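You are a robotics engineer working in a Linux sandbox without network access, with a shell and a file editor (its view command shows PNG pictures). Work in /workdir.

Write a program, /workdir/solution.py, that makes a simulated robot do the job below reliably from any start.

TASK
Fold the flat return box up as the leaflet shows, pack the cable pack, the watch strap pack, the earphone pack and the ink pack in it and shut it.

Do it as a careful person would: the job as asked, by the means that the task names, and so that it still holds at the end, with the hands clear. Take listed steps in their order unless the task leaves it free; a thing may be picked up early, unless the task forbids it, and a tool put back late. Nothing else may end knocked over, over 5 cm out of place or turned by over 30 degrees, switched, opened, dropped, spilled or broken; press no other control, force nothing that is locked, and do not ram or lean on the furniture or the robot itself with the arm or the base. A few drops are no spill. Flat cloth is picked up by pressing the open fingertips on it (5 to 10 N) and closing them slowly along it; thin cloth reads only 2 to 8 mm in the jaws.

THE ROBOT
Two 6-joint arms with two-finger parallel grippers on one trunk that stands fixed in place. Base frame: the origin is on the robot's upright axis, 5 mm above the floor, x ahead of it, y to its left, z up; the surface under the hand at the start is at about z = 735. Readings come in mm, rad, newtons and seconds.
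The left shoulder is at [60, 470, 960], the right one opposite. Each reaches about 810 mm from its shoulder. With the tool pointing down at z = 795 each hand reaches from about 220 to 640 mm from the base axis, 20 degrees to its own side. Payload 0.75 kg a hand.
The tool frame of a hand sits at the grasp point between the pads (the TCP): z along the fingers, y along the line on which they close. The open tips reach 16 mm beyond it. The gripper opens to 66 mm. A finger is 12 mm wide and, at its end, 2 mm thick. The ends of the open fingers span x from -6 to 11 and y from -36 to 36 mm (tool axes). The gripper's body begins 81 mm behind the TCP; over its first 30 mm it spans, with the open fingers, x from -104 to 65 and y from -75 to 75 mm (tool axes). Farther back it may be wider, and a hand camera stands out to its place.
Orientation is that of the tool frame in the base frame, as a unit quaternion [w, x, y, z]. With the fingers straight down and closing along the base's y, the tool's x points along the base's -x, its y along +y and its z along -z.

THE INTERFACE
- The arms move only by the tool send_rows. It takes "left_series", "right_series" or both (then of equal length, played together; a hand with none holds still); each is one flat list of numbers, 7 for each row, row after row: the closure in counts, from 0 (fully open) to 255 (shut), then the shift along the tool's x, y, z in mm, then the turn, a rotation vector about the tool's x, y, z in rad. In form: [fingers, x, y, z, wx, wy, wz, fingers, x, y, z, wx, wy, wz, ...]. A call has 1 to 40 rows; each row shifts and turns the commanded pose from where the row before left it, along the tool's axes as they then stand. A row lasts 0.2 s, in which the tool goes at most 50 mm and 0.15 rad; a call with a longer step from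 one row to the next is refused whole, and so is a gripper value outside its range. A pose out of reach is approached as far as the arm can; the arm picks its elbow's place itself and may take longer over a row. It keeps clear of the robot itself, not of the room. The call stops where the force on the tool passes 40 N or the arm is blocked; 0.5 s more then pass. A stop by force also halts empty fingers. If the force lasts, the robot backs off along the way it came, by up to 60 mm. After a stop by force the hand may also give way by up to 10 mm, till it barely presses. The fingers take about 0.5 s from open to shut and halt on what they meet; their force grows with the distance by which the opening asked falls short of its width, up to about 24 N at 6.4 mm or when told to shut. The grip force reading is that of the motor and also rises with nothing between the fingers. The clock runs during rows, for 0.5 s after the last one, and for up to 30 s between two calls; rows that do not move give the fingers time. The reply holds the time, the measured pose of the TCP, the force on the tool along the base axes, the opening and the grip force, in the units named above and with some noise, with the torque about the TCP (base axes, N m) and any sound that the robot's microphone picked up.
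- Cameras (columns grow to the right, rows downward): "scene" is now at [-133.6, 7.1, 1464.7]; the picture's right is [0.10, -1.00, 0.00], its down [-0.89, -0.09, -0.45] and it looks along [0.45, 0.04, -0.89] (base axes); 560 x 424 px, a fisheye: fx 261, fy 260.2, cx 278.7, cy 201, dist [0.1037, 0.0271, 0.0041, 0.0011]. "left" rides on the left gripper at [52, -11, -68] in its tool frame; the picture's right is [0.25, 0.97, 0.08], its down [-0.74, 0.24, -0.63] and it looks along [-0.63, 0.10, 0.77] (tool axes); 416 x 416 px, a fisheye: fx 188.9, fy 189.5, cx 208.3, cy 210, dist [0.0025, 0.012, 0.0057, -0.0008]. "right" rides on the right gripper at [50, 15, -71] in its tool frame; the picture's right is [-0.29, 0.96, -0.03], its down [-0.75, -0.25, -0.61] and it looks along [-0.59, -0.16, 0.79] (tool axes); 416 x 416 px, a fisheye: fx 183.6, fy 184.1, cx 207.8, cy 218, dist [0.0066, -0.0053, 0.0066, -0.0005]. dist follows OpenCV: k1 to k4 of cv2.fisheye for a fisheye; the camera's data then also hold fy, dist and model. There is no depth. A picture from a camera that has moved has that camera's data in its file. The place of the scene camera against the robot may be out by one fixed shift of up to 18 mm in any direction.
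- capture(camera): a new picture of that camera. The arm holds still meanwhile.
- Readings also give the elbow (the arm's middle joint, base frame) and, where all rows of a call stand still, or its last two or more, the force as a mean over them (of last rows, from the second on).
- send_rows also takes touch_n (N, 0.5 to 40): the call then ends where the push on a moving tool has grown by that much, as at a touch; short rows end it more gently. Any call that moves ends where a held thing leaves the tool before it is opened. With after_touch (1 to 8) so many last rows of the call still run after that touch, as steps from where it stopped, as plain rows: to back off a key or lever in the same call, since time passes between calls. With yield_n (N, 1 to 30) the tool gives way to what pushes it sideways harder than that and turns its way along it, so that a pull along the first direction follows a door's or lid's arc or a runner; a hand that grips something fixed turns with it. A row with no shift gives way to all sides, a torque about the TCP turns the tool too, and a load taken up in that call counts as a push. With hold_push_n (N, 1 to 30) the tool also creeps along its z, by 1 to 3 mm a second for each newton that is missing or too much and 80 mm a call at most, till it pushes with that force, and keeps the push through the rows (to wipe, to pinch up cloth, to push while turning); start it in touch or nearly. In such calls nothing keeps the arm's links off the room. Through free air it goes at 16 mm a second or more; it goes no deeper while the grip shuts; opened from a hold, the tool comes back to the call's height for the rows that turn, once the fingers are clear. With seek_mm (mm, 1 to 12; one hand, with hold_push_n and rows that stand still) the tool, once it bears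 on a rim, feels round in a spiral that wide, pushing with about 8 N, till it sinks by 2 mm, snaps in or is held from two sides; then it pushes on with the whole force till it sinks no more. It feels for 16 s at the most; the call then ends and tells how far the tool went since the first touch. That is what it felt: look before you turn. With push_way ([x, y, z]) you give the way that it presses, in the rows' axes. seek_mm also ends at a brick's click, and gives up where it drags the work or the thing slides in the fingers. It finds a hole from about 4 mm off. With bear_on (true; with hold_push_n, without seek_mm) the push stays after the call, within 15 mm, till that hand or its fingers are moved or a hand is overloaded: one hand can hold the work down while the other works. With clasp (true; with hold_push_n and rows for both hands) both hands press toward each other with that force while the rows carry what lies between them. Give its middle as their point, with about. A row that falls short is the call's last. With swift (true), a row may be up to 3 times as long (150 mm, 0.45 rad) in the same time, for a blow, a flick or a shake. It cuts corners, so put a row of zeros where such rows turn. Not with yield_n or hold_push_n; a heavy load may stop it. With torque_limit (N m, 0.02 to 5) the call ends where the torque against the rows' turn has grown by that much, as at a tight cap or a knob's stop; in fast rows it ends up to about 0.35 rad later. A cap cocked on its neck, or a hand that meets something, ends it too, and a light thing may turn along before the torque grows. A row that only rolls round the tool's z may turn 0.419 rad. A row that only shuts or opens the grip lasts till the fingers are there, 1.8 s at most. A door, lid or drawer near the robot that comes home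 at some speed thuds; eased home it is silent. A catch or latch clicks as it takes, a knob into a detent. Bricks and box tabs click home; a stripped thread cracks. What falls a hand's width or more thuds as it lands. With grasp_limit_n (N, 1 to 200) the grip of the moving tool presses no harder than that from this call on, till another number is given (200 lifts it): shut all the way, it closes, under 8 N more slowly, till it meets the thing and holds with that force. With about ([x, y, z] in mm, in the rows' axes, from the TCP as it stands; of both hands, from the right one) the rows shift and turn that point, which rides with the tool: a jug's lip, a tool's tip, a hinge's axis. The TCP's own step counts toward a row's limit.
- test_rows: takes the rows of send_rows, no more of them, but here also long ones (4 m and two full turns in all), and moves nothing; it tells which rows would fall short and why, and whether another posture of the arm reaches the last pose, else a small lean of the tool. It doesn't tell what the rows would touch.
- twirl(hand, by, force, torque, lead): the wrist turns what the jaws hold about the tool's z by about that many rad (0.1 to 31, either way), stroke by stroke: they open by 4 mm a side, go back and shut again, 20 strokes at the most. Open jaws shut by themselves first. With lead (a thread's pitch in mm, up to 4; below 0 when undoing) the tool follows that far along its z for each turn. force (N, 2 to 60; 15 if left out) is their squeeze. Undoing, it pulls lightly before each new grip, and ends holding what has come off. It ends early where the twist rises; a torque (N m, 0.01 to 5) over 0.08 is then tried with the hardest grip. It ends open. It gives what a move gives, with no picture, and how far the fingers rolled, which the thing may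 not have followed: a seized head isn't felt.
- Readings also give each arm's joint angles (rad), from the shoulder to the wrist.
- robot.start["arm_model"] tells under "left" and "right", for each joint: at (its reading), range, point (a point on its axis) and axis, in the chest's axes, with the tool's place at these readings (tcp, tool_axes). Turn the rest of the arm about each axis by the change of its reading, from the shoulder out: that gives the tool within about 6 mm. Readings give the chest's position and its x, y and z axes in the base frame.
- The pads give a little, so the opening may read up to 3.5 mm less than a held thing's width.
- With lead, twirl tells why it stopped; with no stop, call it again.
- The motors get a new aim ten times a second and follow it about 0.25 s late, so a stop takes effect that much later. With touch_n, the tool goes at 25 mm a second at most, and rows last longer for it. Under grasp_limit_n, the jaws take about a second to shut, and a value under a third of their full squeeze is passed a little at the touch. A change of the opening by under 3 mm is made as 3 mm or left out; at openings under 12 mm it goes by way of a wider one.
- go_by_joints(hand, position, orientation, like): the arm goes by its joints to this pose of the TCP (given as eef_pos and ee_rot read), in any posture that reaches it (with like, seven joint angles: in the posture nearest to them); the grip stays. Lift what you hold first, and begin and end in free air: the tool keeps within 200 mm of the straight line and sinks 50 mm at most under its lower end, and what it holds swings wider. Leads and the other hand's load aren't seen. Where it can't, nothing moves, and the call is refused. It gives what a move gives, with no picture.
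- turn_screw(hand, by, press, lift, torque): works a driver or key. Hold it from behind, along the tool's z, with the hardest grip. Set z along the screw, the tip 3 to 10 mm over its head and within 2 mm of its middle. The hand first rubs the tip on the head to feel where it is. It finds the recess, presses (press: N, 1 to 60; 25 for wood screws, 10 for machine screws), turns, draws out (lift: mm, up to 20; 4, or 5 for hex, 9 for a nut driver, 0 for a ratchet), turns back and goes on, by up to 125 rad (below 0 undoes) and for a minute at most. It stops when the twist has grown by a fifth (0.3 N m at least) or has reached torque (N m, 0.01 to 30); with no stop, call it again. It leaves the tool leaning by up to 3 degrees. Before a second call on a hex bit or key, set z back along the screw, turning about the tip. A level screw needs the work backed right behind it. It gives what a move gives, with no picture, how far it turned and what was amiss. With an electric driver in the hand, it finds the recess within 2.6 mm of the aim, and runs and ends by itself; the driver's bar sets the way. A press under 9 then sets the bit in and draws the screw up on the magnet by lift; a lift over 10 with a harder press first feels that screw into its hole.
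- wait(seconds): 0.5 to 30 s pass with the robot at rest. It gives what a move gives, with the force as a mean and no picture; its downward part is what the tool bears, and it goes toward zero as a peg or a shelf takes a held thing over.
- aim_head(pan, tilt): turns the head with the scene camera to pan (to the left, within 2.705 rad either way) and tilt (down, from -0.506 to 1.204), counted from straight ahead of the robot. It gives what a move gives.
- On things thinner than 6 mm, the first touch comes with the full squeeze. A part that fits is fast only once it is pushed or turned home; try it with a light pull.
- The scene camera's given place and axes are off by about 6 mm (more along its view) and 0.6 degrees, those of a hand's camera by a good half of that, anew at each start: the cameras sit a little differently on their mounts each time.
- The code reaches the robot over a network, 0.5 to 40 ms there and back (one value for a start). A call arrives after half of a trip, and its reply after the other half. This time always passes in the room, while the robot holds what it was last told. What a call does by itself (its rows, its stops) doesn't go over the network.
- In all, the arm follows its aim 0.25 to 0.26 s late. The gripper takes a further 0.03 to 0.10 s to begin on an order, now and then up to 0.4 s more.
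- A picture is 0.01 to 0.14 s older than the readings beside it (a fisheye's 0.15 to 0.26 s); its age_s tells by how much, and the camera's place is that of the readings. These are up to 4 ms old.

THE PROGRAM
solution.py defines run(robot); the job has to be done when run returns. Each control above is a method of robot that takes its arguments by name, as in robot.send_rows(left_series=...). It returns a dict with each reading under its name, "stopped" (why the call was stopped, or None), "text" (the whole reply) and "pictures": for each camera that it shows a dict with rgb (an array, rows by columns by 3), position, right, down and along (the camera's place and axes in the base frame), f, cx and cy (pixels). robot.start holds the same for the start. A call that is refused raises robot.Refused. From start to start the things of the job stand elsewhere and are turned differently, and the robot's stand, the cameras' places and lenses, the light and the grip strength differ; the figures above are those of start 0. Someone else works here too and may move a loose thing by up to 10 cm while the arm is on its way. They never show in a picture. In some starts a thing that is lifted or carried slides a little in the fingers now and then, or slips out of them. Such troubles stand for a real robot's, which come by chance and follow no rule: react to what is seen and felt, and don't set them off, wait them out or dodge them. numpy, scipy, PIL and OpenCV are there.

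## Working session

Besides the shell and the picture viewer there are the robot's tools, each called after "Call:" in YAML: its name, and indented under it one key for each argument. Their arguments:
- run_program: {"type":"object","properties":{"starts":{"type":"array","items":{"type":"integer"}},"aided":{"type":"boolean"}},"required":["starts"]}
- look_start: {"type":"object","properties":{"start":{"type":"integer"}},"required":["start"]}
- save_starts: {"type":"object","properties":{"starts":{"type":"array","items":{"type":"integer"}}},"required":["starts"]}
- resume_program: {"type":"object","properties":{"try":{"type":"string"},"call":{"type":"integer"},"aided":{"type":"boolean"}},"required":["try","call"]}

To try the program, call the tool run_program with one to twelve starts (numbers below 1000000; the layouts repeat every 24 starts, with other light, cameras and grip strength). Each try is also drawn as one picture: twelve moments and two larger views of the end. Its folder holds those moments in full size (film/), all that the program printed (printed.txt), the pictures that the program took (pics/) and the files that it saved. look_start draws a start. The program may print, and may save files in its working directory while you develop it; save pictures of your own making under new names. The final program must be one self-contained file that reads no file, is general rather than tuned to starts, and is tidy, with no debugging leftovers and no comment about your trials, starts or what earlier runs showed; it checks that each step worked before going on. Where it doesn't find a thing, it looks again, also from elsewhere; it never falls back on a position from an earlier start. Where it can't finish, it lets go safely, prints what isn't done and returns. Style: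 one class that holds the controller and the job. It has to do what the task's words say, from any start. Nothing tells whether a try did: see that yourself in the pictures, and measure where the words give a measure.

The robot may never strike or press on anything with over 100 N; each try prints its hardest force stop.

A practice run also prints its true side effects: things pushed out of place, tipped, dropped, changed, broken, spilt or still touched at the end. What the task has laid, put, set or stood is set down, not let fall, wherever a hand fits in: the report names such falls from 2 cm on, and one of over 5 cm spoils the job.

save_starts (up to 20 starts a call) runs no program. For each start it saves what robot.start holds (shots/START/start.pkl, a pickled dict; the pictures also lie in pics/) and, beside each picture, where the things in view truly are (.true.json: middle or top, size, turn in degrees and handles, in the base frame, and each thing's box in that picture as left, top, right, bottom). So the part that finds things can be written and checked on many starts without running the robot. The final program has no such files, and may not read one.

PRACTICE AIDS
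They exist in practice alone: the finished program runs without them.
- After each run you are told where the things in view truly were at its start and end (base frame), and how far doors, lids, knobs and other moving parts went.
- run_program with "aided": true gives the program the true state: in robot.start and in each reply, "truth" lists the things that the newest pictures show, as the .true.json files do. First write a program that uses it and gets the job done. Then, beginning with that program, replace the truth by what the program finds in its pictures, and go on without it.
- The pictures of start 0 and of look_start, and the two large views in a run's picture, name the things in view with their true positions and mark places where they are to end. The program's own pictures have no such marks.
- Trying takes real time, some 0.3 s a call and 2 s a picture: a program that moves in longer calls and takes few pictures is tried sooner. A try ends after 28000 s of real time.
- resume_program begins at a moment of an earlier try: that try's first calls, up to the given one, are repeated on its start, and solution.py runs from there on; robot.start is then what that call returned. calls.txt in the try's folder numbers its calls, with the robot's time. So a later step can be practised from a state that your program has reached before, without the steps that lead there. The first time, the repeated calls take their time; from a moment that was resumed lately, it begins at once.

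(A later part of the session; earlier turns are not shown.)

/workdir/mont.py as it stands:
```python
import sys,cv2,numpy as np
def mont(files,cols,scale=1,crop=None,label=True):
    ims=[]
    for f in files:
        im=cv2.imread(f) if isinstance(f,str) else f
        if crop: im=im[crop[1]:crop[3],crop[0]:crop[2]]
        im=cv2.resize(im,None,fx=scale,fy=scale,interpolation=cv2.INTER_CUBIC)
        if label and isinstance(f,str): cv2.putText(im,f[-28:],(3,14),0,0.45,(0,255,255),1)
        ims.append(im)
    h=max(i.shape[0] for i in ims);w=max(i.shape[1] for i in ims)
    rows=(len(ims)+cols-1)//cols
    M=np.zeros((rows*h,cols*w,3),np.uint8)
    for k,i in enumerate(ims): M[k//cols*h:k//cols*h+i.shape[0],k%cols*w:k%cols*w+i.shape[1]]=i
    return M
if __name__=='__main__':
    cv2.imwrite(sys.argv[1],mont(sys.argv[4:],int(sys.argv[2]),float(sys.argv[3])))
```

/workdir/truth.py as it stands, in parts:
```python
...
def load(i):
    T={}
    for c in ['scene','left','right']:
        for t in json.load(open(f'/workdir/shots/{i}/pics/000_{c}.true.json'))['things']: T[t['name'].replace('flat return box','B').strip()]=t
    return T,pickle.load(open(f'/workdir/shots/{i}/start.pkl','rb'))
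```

Call:
run_program:
  starts: [0]
  aided: true

```text
start 0: the program ran to its end; ended at 19 s after 28 calls; force stops 0; side effects: none; picture: runs/003_start0/film.png
truly, at the start (base frame, mm): flat return box middle [328.0, -184.0, 737.0], turned -73.0 degrees; cable pack middle [410.0, 170.0, 748.0], turned -80.0 degrees; flat return box inside top [330.0, -183.0, 738.0], turned -73.0 degrees; watch strap pack middle [404.0, 101.0, 747.0], turned -84.0 degrees; earphone pack middle [311.0, 173.0, 749.0], turned -91.0 degrees; ink pack middle [325.0, 89.0, 749.0], turned 40.0 degrees; flat return box left side middle [297.0, -79.0, 737.0], turned to 0.0 degrees (shut 90.0, open 0.0); flat return box back wall middle [416.0, -157.0, 737.0], turned to -0.0 degrees (shut 90.0, open 0.0); flat return box left back ear middle [384.0, -53.0, 737.0], turned to 0.0 degrees (shut 90.0, open 0.0); flat return box front wall middle [241.0, -210.0, 737.0], turned to -0.0 degrees (shut 90.0, open 0.0); flat return box left front ear middle [207.0, -107.0, 737.0], turned to -0.0 degrees (shut 90.0, open 0.0); flat return box wall top middle [216.0, -218.0, 737.0], turned to -0.0 degrees (shut 90.0, open 0.0); flat return box right side middle [360.0, -288.0, 737.0], turned to 0.0 degrees (shut 90.0, open 0.0); flat return box inner wall middle [192.0, -225.0, 737.0], turned to 0.0 degrees (shut 90.0, open 0.0); goods tray middle [362.0, 147.0, 741.0], turned -86.0 degrees; flat return box right back ear middle [447.0, -261.0, 737.0], turned to 0.0 degrees (shut 90.0, open 0.0)
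truly, at the end (base frame, mm): flat return box middle [328.0, -184.0, 737.0], turned -73.0 degrees; cable pack middle [410.0, 170.0, 748.0], turned -80.0 degrees; flat return box inside top [330.0, -183.0, 738.0], turned -73.0 degrees; watch strap pack middle [404.0, 101.0, 747.0], turned -84.0 degrees; earphone pack middle [311.0, 173.0, 749.0], turned -91.0 degrees; ink pack middle [325.0, 89.0, 749.0], turned 40.0 degrees; flat return box front wall middle [241.0, -210.0, 737.0], turned to -0.0 degrees (shut 90.0, open 0.0); flat return box wall top middle [216.0, -218.0, 737.0], turned to -0.0 degrees (shut 90.0, open 0.0); flat return box inner wall middle [192.0, -225.0, 737.0], turned to 0.0 degrees (shut 90.0, open 0.0); flat return box left front ear middle [207.0, -107.0, 737.0], turned to -0.0 degrees (shut 90.0, open 0.0); flat return box left side middle [297.0, -79.0, 737.0], turned to 0.0 degrees (shut 90.0, open 0.0); flat return box right front ear middle [270.0, -315.0, 737.0], turned to -0.0 degrees (shut 90.0, open 0.0); flat return box right side middle [360.0, -288.0, 737.0], turned to 0.0 degrees (shut 90.0, open 0.0); flat return box back wall middle [416.0, -157.0, 737.0], turned to -0.0 degrees (shut 90.0, open 0.0); flat return box left back ear middle [384.0, -53.0, 737.0], turned to 0.0 degrees (shut 90.0, open 0.0); flat return box right back ear middle [447.0, -261.0, 737.0], turned to 0.0 degrees (shut 90.0, open 0.0)
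truly, parts that move: flat return box left side turns from 90 (shut) to 0 (open) degrees: 0 at the start, 0 to 0 on the way, 0 at the end; flat return box back wall turns from 90 (shut) to 0 (open) degrees: -0 at the start, -0 to -0 on the way, -0 at the end; flat return box left back ear turns from 90 (shut) to 0 (open) degrees: 0 at the start, 0 to 0 on the way, 0 at the end; flat return box front wall turns from 90 (shut) to 0 (open) degrees: -0 at the start, -0 to -0 on the way, -0 at the end; flat return box left front ear turns from 90 (shut) to 0 (open) degrees: -0 at the start, -0 to -0 on the way, -0 at the end; flat return box wall top turns from 90 (shut) to 0 (open) degrees: -0 at the start, -0 to -0 on the way, -0 at the end; flat return box right side turns from 90 (shut) to 0 (open) degrees: 0 at the start, 0 to 0 on the way, 0 at the end; flat return box inner wall turns from 90 (shut) to 0 (open) degrees: 0 at the start, 0 to 0 on the way, 0 at the end
ntre': [404.0, 101.0, 747.0], 'size': [30.0, 66.0, 16.0], 'yaw': -84.0, 'tilt': 0, 'foot_top_z': [739.0, 756.0]}, {'name': 'earphone pack', 'centre': [311.0, 173.0, 749.0], 'size': [42.0, 50.0, 19.0], 'yaw': -91.0, 'tilt': 0, 'foot_top_z': [739.0, 758.0]}, {'name': 'ink pack', 'centre': [325.0, 89.0, 749.0], 'size': [35.0, 48.0, 19.0], 'yaw': 40.0, 'tilt': 0, 'foot_top_z': [739.0, 758.0]}, {'name': 'flat return box front wall', 'centre': [241.0, -210.0, 737.0], 'moves': 'turns', 'axis': [-0.29, 0.96, 0.0], 'pivot': [262.0, -204.0, 737.0], 'now': -0.0, 'shut_open': [90.0, 0.0]}, {'name': 'flat return box wall top', 'centre': [216.0, -218.0, 737.0], 'moves': 'turns', 'axis': [-0.29, 0.96, 0.0], 'pivot': [219.0, -217.0, 737.0], 'now': -0.0, 'shut_open': [90.0, 0.0]}, {'name': 'flat return box inner wall', 'centre':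 [192.0, -225.0, 737.0], 'handles': [[178.0, -229.0, 737.0]], 'moves': 'turns', 'axis': [-0.29, 0.96, 0.0], 'pivot': [213.0, -219.0, 737.0], 'now': 0.0, 'shut_open': [90.0, 0.0]}, {'name': 'flat return box left front ear', 'centre': [207.0, -107.0, 737.0], 'handles': [[188.0, -122.0, 737.0]], 'moves': 'turns', 'axis': [-0.29, 0.96, 0.0], 'pivot': [234.0, -98.0, 737.0], 'now': -0.0, 'shut_open': [90.0, 0.0]}, {'name': 'flat return box left side', 'centre': [297.0, -79.0, 737.0], 'moves': 'turns', 'axis': [0.96, 0.29, 0.0], 'pivot': [303.0, -101.0, 737.0], 'now': 0.0, 'shut_open': [90.0, 0.0]}, {'name': 'flat return box right front ear', 'centre': [270.0, -315.0, 737.0], 'handles': [[248.0, -318.0, 737.0]], 'moves': 'turns', 'axis': [-0.29, 0.96, 0.0], 'pivot': [298.0, -308.0, 737.0], 'now': -0.0, 'shut_open': [90.0, 0.0]}, {'name': 'flat return box right side', 'centre': [360.0, -288.0, 737.0], 'moves': 'turns', 'axis': [-0.96, -0.29, 0.0], 'pivot': [354.0, -266.0, 737.0], 'now': 0.0, 'shut_open': [90.0, 0.0]}, {'name': 'flat return box back wall', 'centre': [416.0, -157.0, 737.0], 'moves': 'turns', 'axis': [0.29, -0.96, 0.0], 'pivot': [395.0, -163.0, 737.0], 'now': -0.0, 'shut_open': [90.0, 0.0]}, {'name': 'flat return box left back ear', 'centre': [384.0, -53.0, 737.0], 'handles': [[405.0, -56.0, 737.0]], 'moves': 'turns', 'axis': [0.29, -0.96, 0.0], 'pivot': [359.0, -59.0, 737.0], 'now': 0.0, 'shut_open': [90.0, 0.0]}, {'name': 'flat return box right back ear', 'centre': [447.0, -261.0, 737.0], 'handles': [[464.0, -252.0, 737.0]], 'moves': 'turns', 'axis': [0.29, -0.96, 0.0], 'pivot': [423.0, -269.0, 737.0], 'now': 0.0, 'shut_open': [90.0, 0.0]}]
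```

```bash
cd /workdir; ls runs/003_start0 runs/003_start0/*/; cut -c1-400 runs/003_start0/printed.txt; head -5 runs/003_start0/calls.txt | cut -c1-300
```

```text
runs/003_start0:
calls.txt
film
film.png
pics
printed.txt
solution.py

runs/003_start0/film/:
00_0s.png
01_0s.png
02_5s.png
03_5s.png
04_11s.png
05_11s.png
06_16s.png
07_16s.png
08_19s.png
09_19s.png
10_19s.png
11_19s.png

runs/003_start0/pics/:
000_left.json
000_left.png
000_right.json
000_right.png
000_scene.json
000_scene.png
005_right.json
005_right.png
008_right.json
008_right.png
010_right.json
010_right.png
012_right.json
012_right.png
014_right.json
014_right.png
016_right.json
016_right.png
019_right.json
019_right.png
021_right.json
021_right.png
023_right.json
023_right.png
026_right.json
026_right.png
028_right.json
028_right.png
030_right.json
030_right.png
031_scene.json
031_scene.png
/workdir/runs/003_start0 ['Refused', 'start']
right cmd [ 400. -170.  950.] err [-0.7  1.4 -0.6] [-0.   0.5  0.2] None [1.9, 2.6, -0.2] 1.4 []
time_s: 1.4
left_eef_pos: [265.2, 114.6, 1067.2]
left_ee_rot: [-0.005, 0.002, 1.0, 0.007]
left_contact_force: [-0.6, -0.6, 0.3]
left_wrist_torque: [0.02, 0.02, -0.02]
left_finger_gap: 66.0
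left_finger_force: 0.1
left_joint angles: [1.047, 0.188, 0.0, 1.304, 0.002, 1.669, 1.042]
left_elbow: [118.0, 371.1, 1242.8]
right_eef_pos: [399.3, -168.6, 949.4]
right_ee_rot: [0.169, -0.002, 0.986, 0.0]
right_contact_force: [1.9, 2.6, -0.2]
right_wrist_torque: [-0.05, 0.08, -0.05]
right_finger_gap: 66.0
right_finger_force: 0.1
right_joint angles: [0.834, 0.223, 0.0, 1.695, -0.293, 1.011, 0.958]
right_elbow: [143.1, -378.1, 1239.0]
right joints allow a turn about the tool's z of: [2.094, -4.014]
chest position: [0.0, 0.1, 960.0]
chest axes: [[1.0, 0.0, 0.0], [0.0, 1.0, 0.0], [0.0, 0.0, 1.0]]
head pan, tilt: [0.098, 1.101]
['stopped', 'text', 'time_s', 'left_eef_pos', 'left_ee_rot', 'left_contact_force', 'left_wrist_torque', 'left_finger_gap', 'left_finger_force', 'left_joint angles', 'left_elbow', 'right_eef_pos', 'right_ee_rot', 'right_contact_force', 'right_wrist_torque', 'right_finger_gap', 'right_finger_force', 'right_joint angles', 'right_elbow', "right joints allow a turn about the tool's z of", 'chest positi
right cmd [ 400. -170.  950.] err [-0.3  1.4 -0.9] [0.1 0.4 0.4] None [2.3, 2.5, -0.6] 2.1 []
right cmd [ 400. -170.  950.] err [-0.3  1.4 -0.9] [0.1 0.4 0.4] None [2.1, 2.1, 1.2] 2.8 []
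right cmd [ 400. -170.  950.] err [-0.3  1.4 -0.9] [0.1 0.4 0.4] None [2.0, 3.0, 1.1] 3.5 []
taken ['stopped', 'text', 'taken', 'truth', 'pictures']
right cmd [ 520. -170.  900.] err [-3.8 -0.5  0.5] [ 0.3  0.8 -0.3] None [-2.6, -2.9, 0.2] 5.1 []
right cmd [ 600. -170.  880.] err [-4.4 -0.6  0. ] [ 0.2  0.7 -0.2] None [-3.9, -3.6, 0.1] 6.2 []
right cmd [ 620. -110.  870.] err [-0.2 -0.9  0.5] [0.2 0.3 0.1] None [-4.7, -4.4, 0.0] 7.3 []
right cmd [ 620. -240.  870.] err [ -0.8  -1.7 -12.8] [-0.1  1.5 -0.3] None [5.4, 3.5, -1.8] 8.9 []
right cmd [ 620. -240.  810.] err [ 0.3 -0.6  4.3] [ 0.7 -0.  -0.3] None [0.1, 1.5, 1.5] 9.8 []
right cmd [ 620. -110.  810.] err [-1.5  1.2  0.3] [0.3 0.3 0.3] None [-4.6, -3.6, 0.2] 11.4 []
right cmd [ 500. -170.  900.] err [  1.4   1.1 -12.7] [-0.3  0.6  0.1] None [6.5, 3.7, -0.3] 13.1 []
right cmd [ 450. -150.  900.] err [-0.2  1.7  0.8] [ 0.2 -0.1  0.4] None [-0.5, -0.1, 0.6] 14.8 []
right cmd [ 330. -170.  900.] err [ 1.8 -0.1 -7. ] [-0.2  0.6  0.2] None [4.4, 3.8, -0.8] 16.4 []
right cmd [ 330. -170.  820.] err [3.  1.2 5. ] [ 0.6 -0.6 -0.1] None [1.0, 0.5, 1.6] 17.5 []
right cmd [ 250. -190.  820.] err [ 0.6  0.5 -2.4] [-0.3  0.5 -0.2] None [2.6, 3.1, -1.9] 19.1 []
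[{'name': 'flat return box', 'centre': [328.0, -184.0, 737.0], 'size': [173.0, 138.0, 3.0], 'yaw': -73.0, 'tilt': 0, 'foot_top_z': [735.0, 738.0]}, {'name': 'cable pack', 'centre': [410.0, 170.0, 748.0], 'size': [33.0, 61.0, 18.0], 'yaw': -80.0, 'tilt': 0, 'foot_top_z': [739.0, 757.0]}, {'name': 'flat return box inside', 'top': [330.0, -183.0, 738.0], 'size': [146.0, 101.0], 'yaw': -73.0}, {'name'
1 1.4 s send_rows
2 2.1 s send_rows
3 2.8 s send_rows
4 3.5 s send_rows
5 3.5 s capture
```

View /workdir/runs/003_start0/film.png

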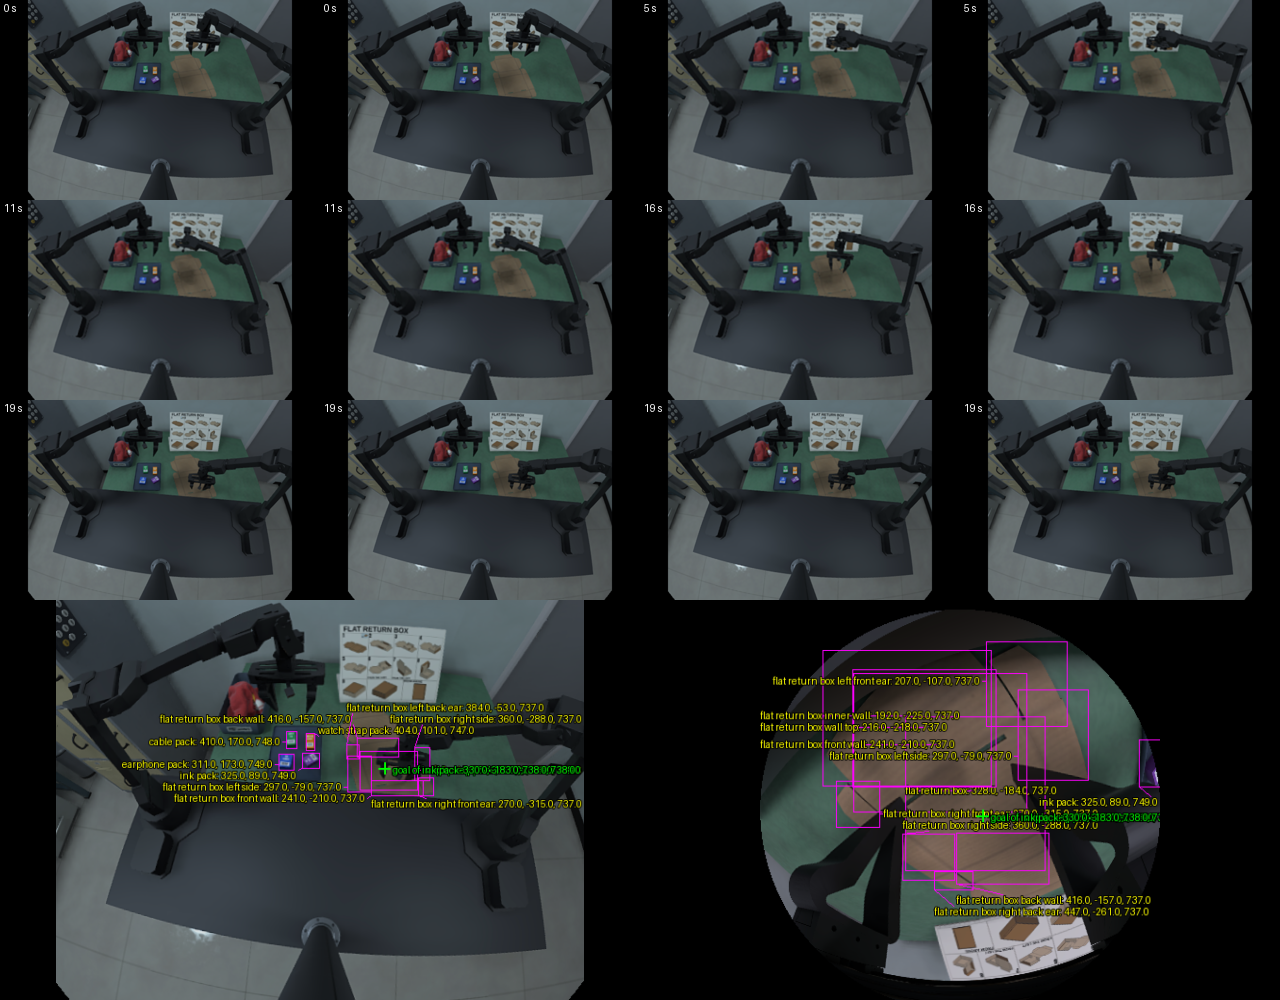

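```bash
cd /workdir; python3 -c "
from mont import *
L=lambda n:cv2.rotate(cv2.imread(f'runs/003_start0/pics/{n:03d}_right.png'),cv2.ROTATE_180)
cv2.imwrite('v/a.png',mont([L(n) for n in (10,12,14,16)],2,2.3))
cv2.imwrite('v/b.png',mont([L(n) for n in (19,23,26,28)],2,2.3))
"
```

```text
(no output)
```

View /workdir/v/a.png

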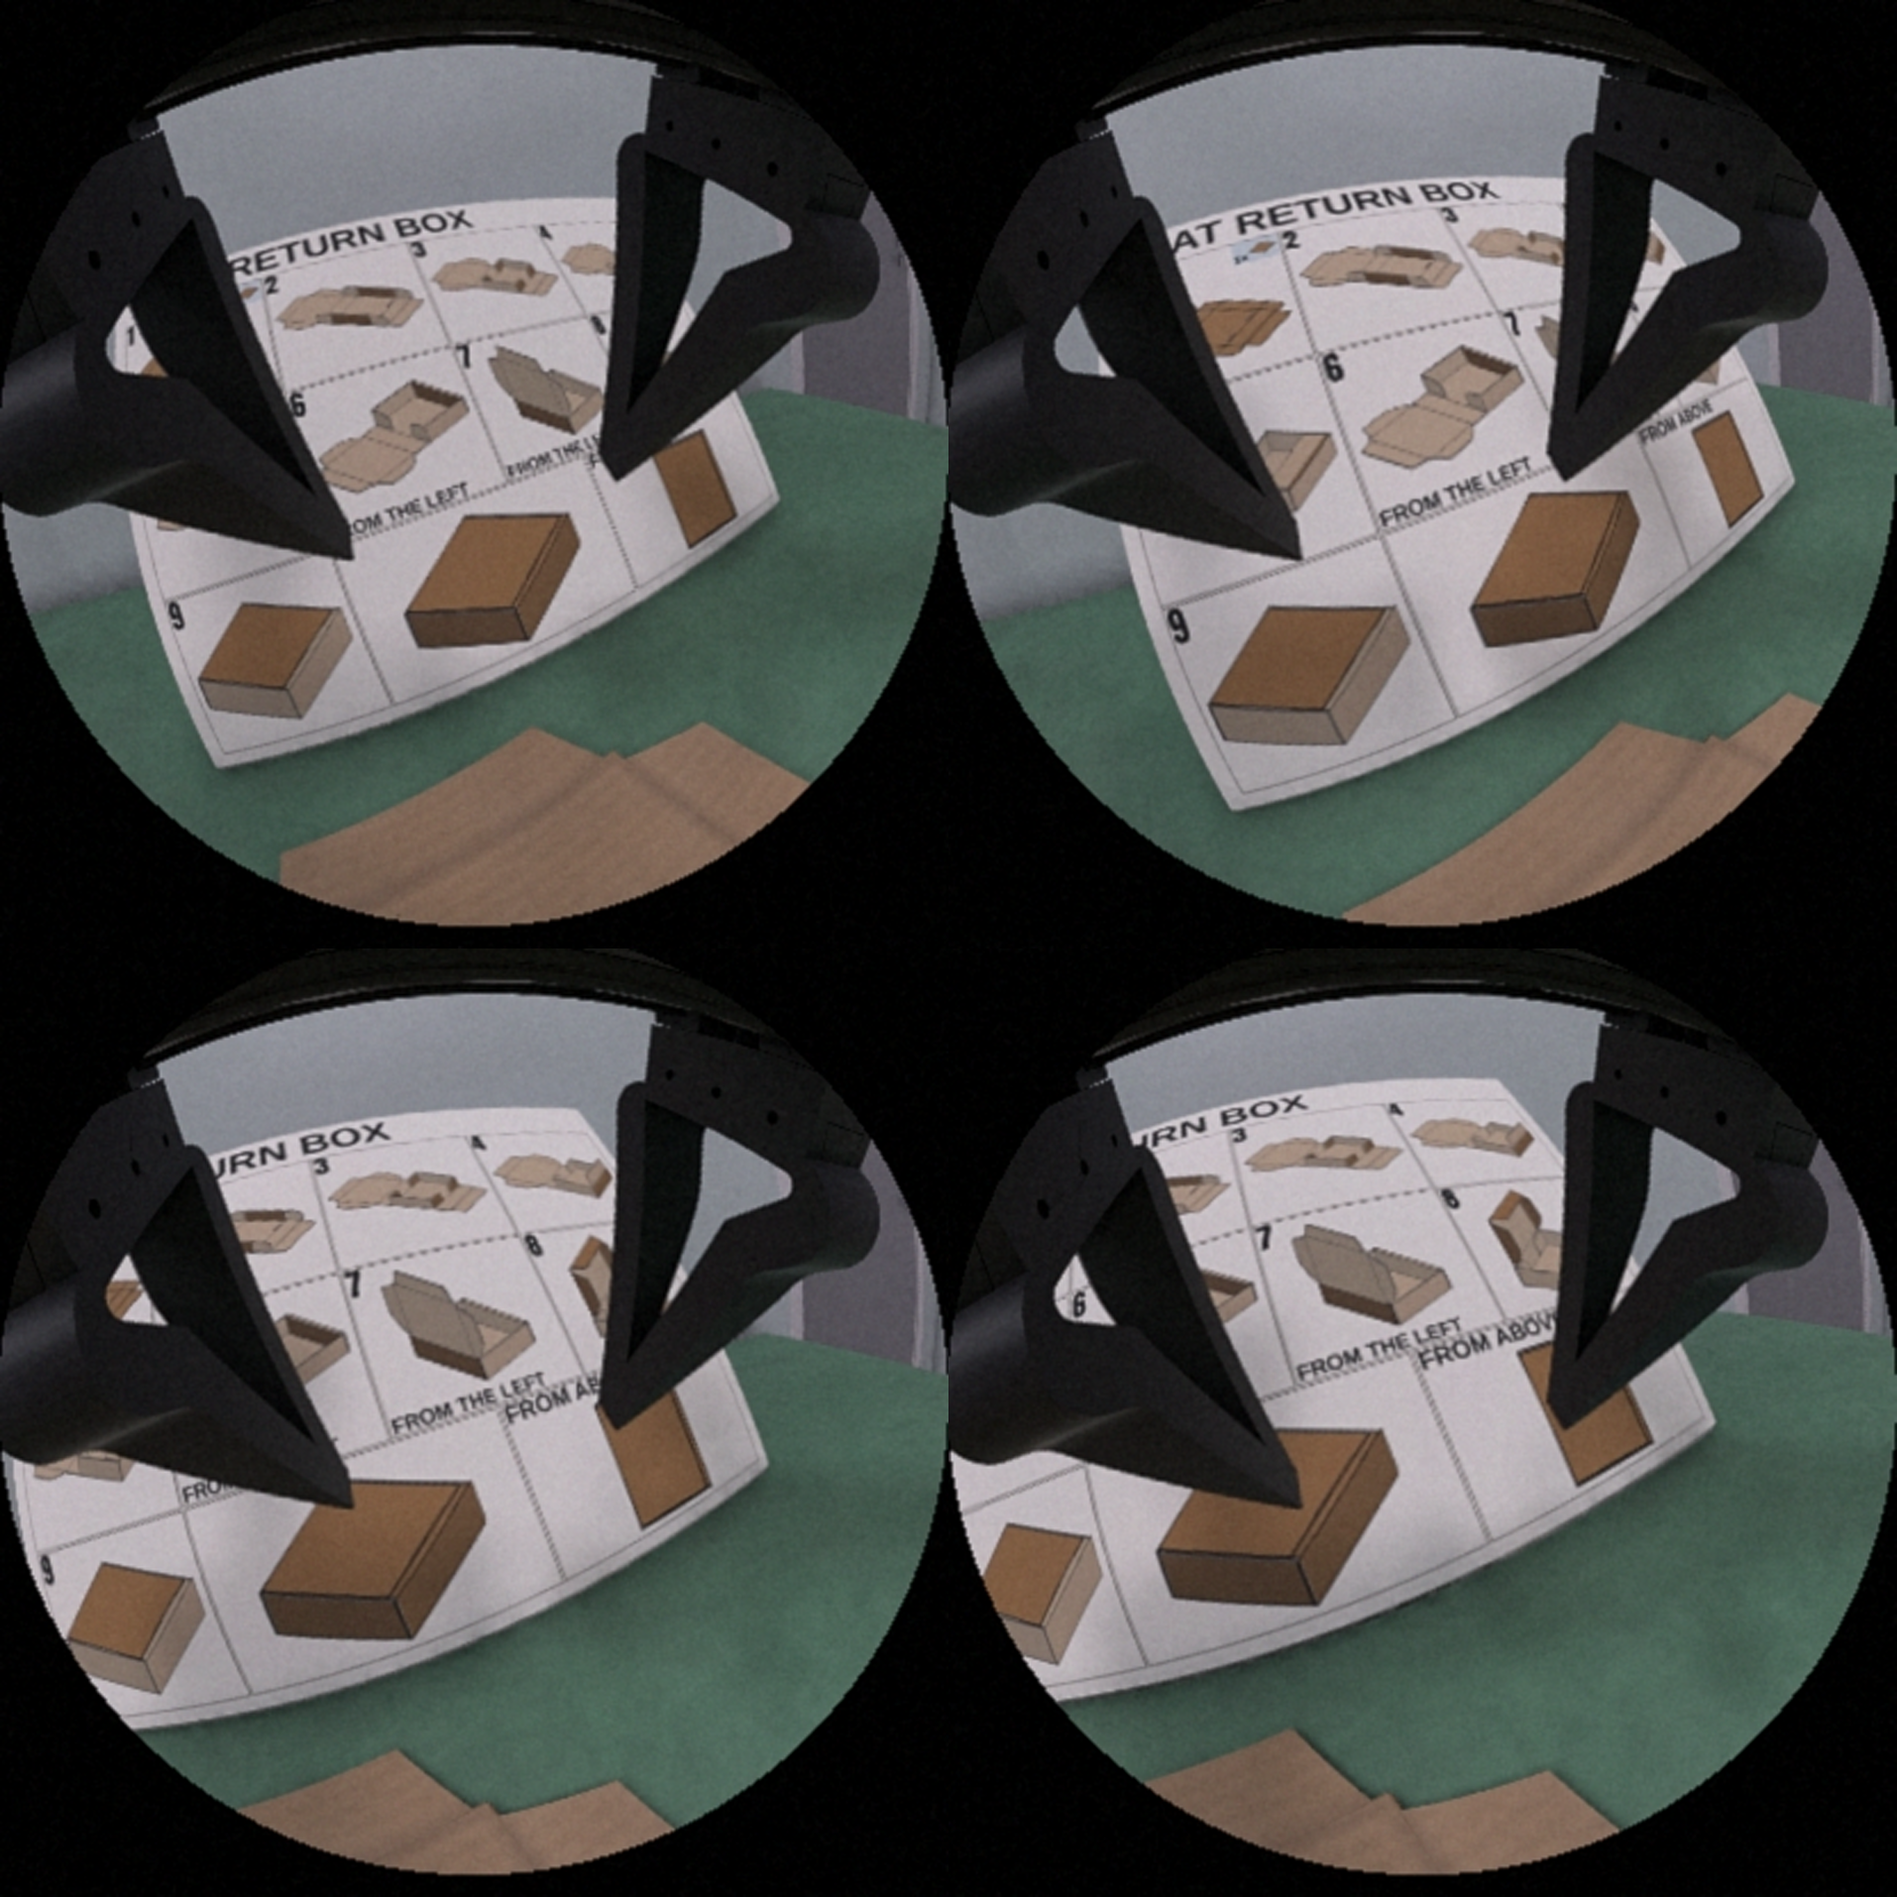

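View /workdir/v/b.png

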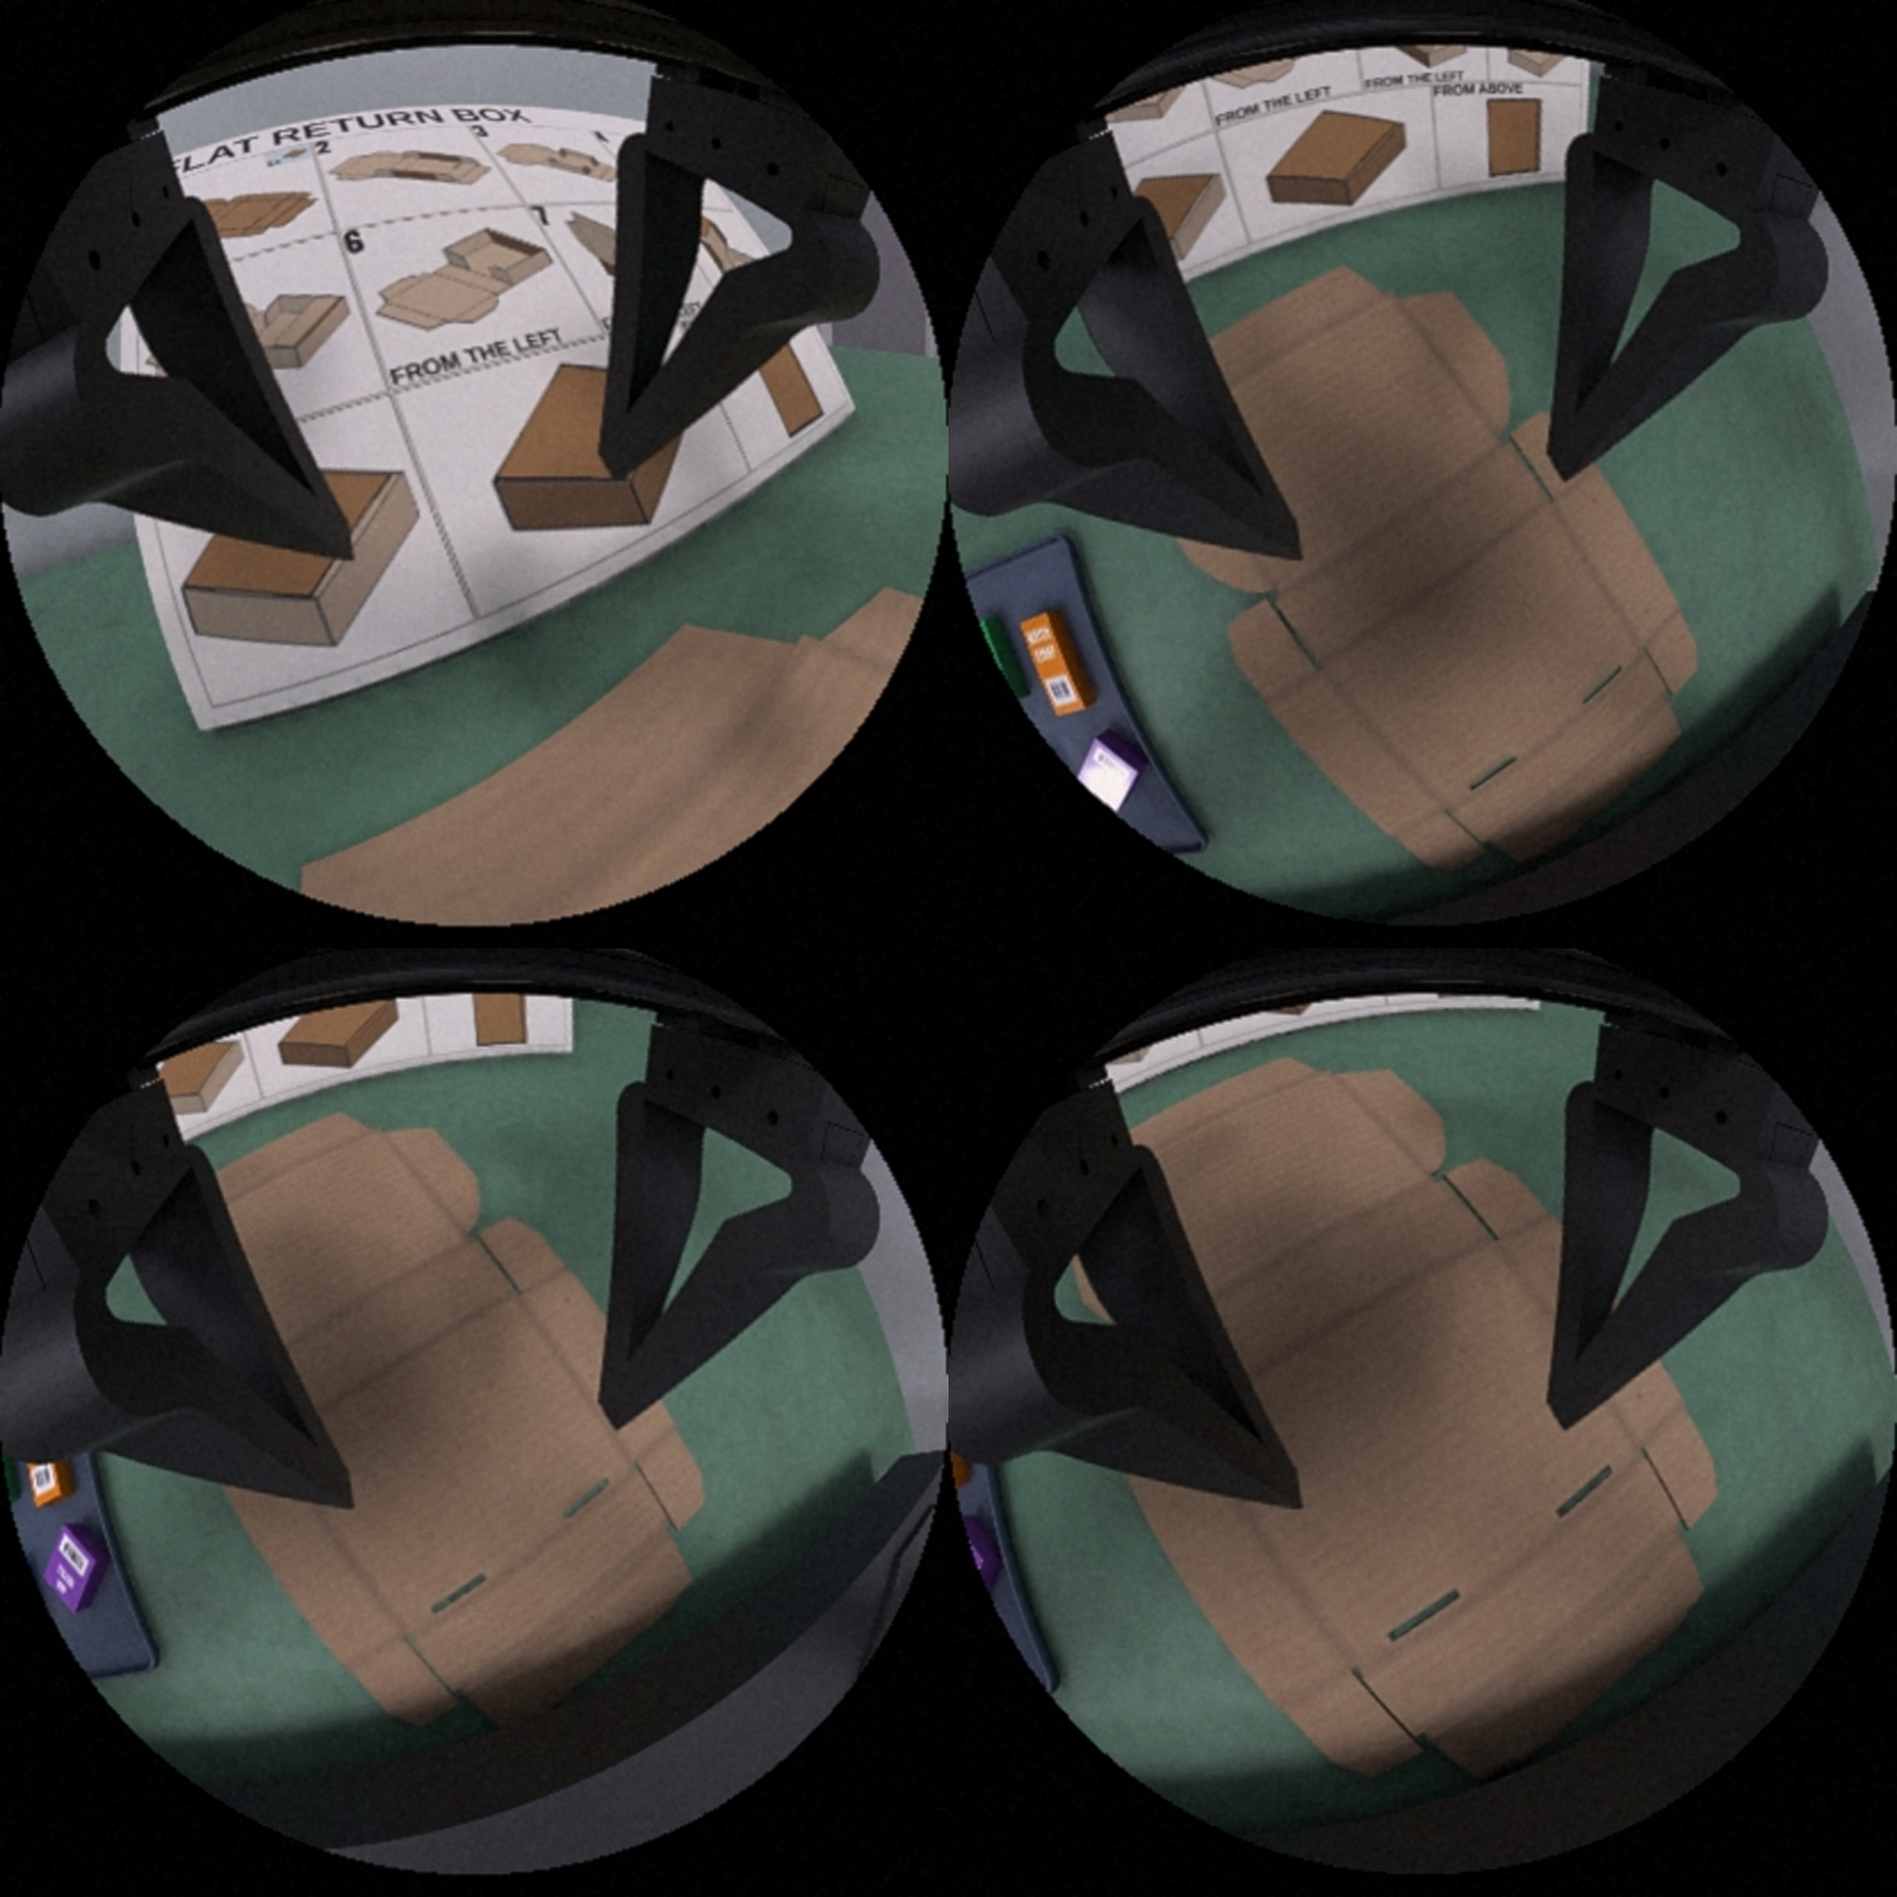

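```bash
cd /workdir; which gcc g++ cc clang; python3 -m pip list 2>/dev/null | head -30; cat > geo.py <<'E'
import numpy as np, cv2, json
from scipy.spatial.transform import Rotation as Rot
def loadpic(f):
    d=json.load(open(f[:-4]+'.json')); d={k:(np.array(v) if isinstance(v,list) else v) for k,v in d.items()}
    d['rgb']=cv2.imread(f)[:,:,::-1].copy(); return d
def camR(p):
    R=np.c_[p['right'],p['down'],p['along']]; u,_,v=np.linalg.svd(R); return u@v
def projc(p,X):
    r=np.hypot(X[...,0],X[...,1])+1e-9; t=np.arctan2(r,X[...,2]); k=p['dist']; t2=t*t
    d=t*(1+t2*(k[0]+t2*(k[1]+t2*(k[2]+t2*k[3]))))/r
    return np.stack([p['cx']+p['f']*d*X[...,0],p['cy']+p['fy']*d*X[...,1]],-1)
E
cat > t1.py <<'E'
from geo import *
from scipy.optimize import least_squares
from mont import mont
def rect(n,pts,ox,oy):
    p=loadpic(f'runs/003_start0/pics/{n:03d}_right.png')
    X=np.array([[a,b,0] for a,b,_,_ in pts]); uv=415-((np.array([[c-ox,d-oy] for _,_,c,d in pts])+.5)/2.3-.5)
    B=Rot.from_euler('z',-73,degrees=True).as_matrix(); c=np.array([328,-184,738.])
    R0=B.T@camR(p); t0=B.T@(p['position']-c)
    f=lambda x,X:projc(p,(X-t0-x[:3])@(Rot.from_rotvec(x[3:]).as_matrix()@R0))
    s=least_squares(lambda x:np.r_[(f(x,X)-uv).ravel(),x[:3]/10,x[3:]/.1],np.zeros(6)); print(s.x[:3],np.degrees(s.x[3:]),s.fun.round(1))
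    g=np.stack(np.meshgrid(np.arange(-150,150,1/3),np.arange(300,-180,-1/3)),-1); g=np.concatenate([g,0*g[...,:1]],-1)
    m=f(s.x,g).astype(np.float32); im=cv2.remap(p['rgb'][:,:,::-1],m,None,cv2.INTER_CUBIC); im=cv2.convertScaleAbs(im,alpha=1.6)
    for x in range(-140,150,20):
        for y in range(-160,300,20): cv2.circle(im,((x+150)*3,(300-y)*3),1,(255,255,255) if x%100 and y%100 else (0,0,255),-1)
    return im
a=rect(23,[(-87.3,67,1333,673),(87.3,67,1567,505),(-87.3,-67,1461,817),(87.3,-67,1661,654),(-87,114,1281,603),(87,114,1525,444)],957,0)
b=rect(28,[(87.3,67,1511,1250),(-87.3,-67,1366,1685),(87.3,-67,1657,1462),(87,114,1455,1186),(82,242.5,1345,1083),(-87,-121,1437,1760)],957,957)
cv2.imwrite('v/a.png',mont([a,b],2))
E
python3 t1.py
```

```text
[-7.87164102 -4.56598764 -7.55569715] [ 1.04272735 -2.85483124 -2.1416449 ] [ 0.7  0.3  0.2  0.6  0.4  0.1  0.2 -0.8 -1.4 -1.1  0.1  0.8 -0.8 -0.5
 -0.8  0.2 -0.5 -0.4]
[-5.9038877  -8.13436288  6.0536696 ] [ 1.79445608 -2.35341351 -0.89036487] [ 0.7  0.4 -0.2  0.6 -0.5  0.  -1.1 -1.3  0.8  0.8  0.3 -0.5 -0.6 -0.8
  0.6  0.3 -0.4 -0.2]which: no gcc in (/usr/local/sbin:/usr/local/bin:/usr/sbin:/usr/bin:/sbin:/bin)
which: no g++ in (/usr/local/sbin:/usr/local/bin:/usr/sbin:/usr/bin:/sbin:/bin)
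which: no cc in (/usr/local/sbin:/usr/local/bin:/usr/sbin:/usr/bin:/sbin:/bin)
which: no clang in (/usr/local/sbin:/usr/local/bin:/usr/sbin:/usr/bin:/sbin:/bin)
```

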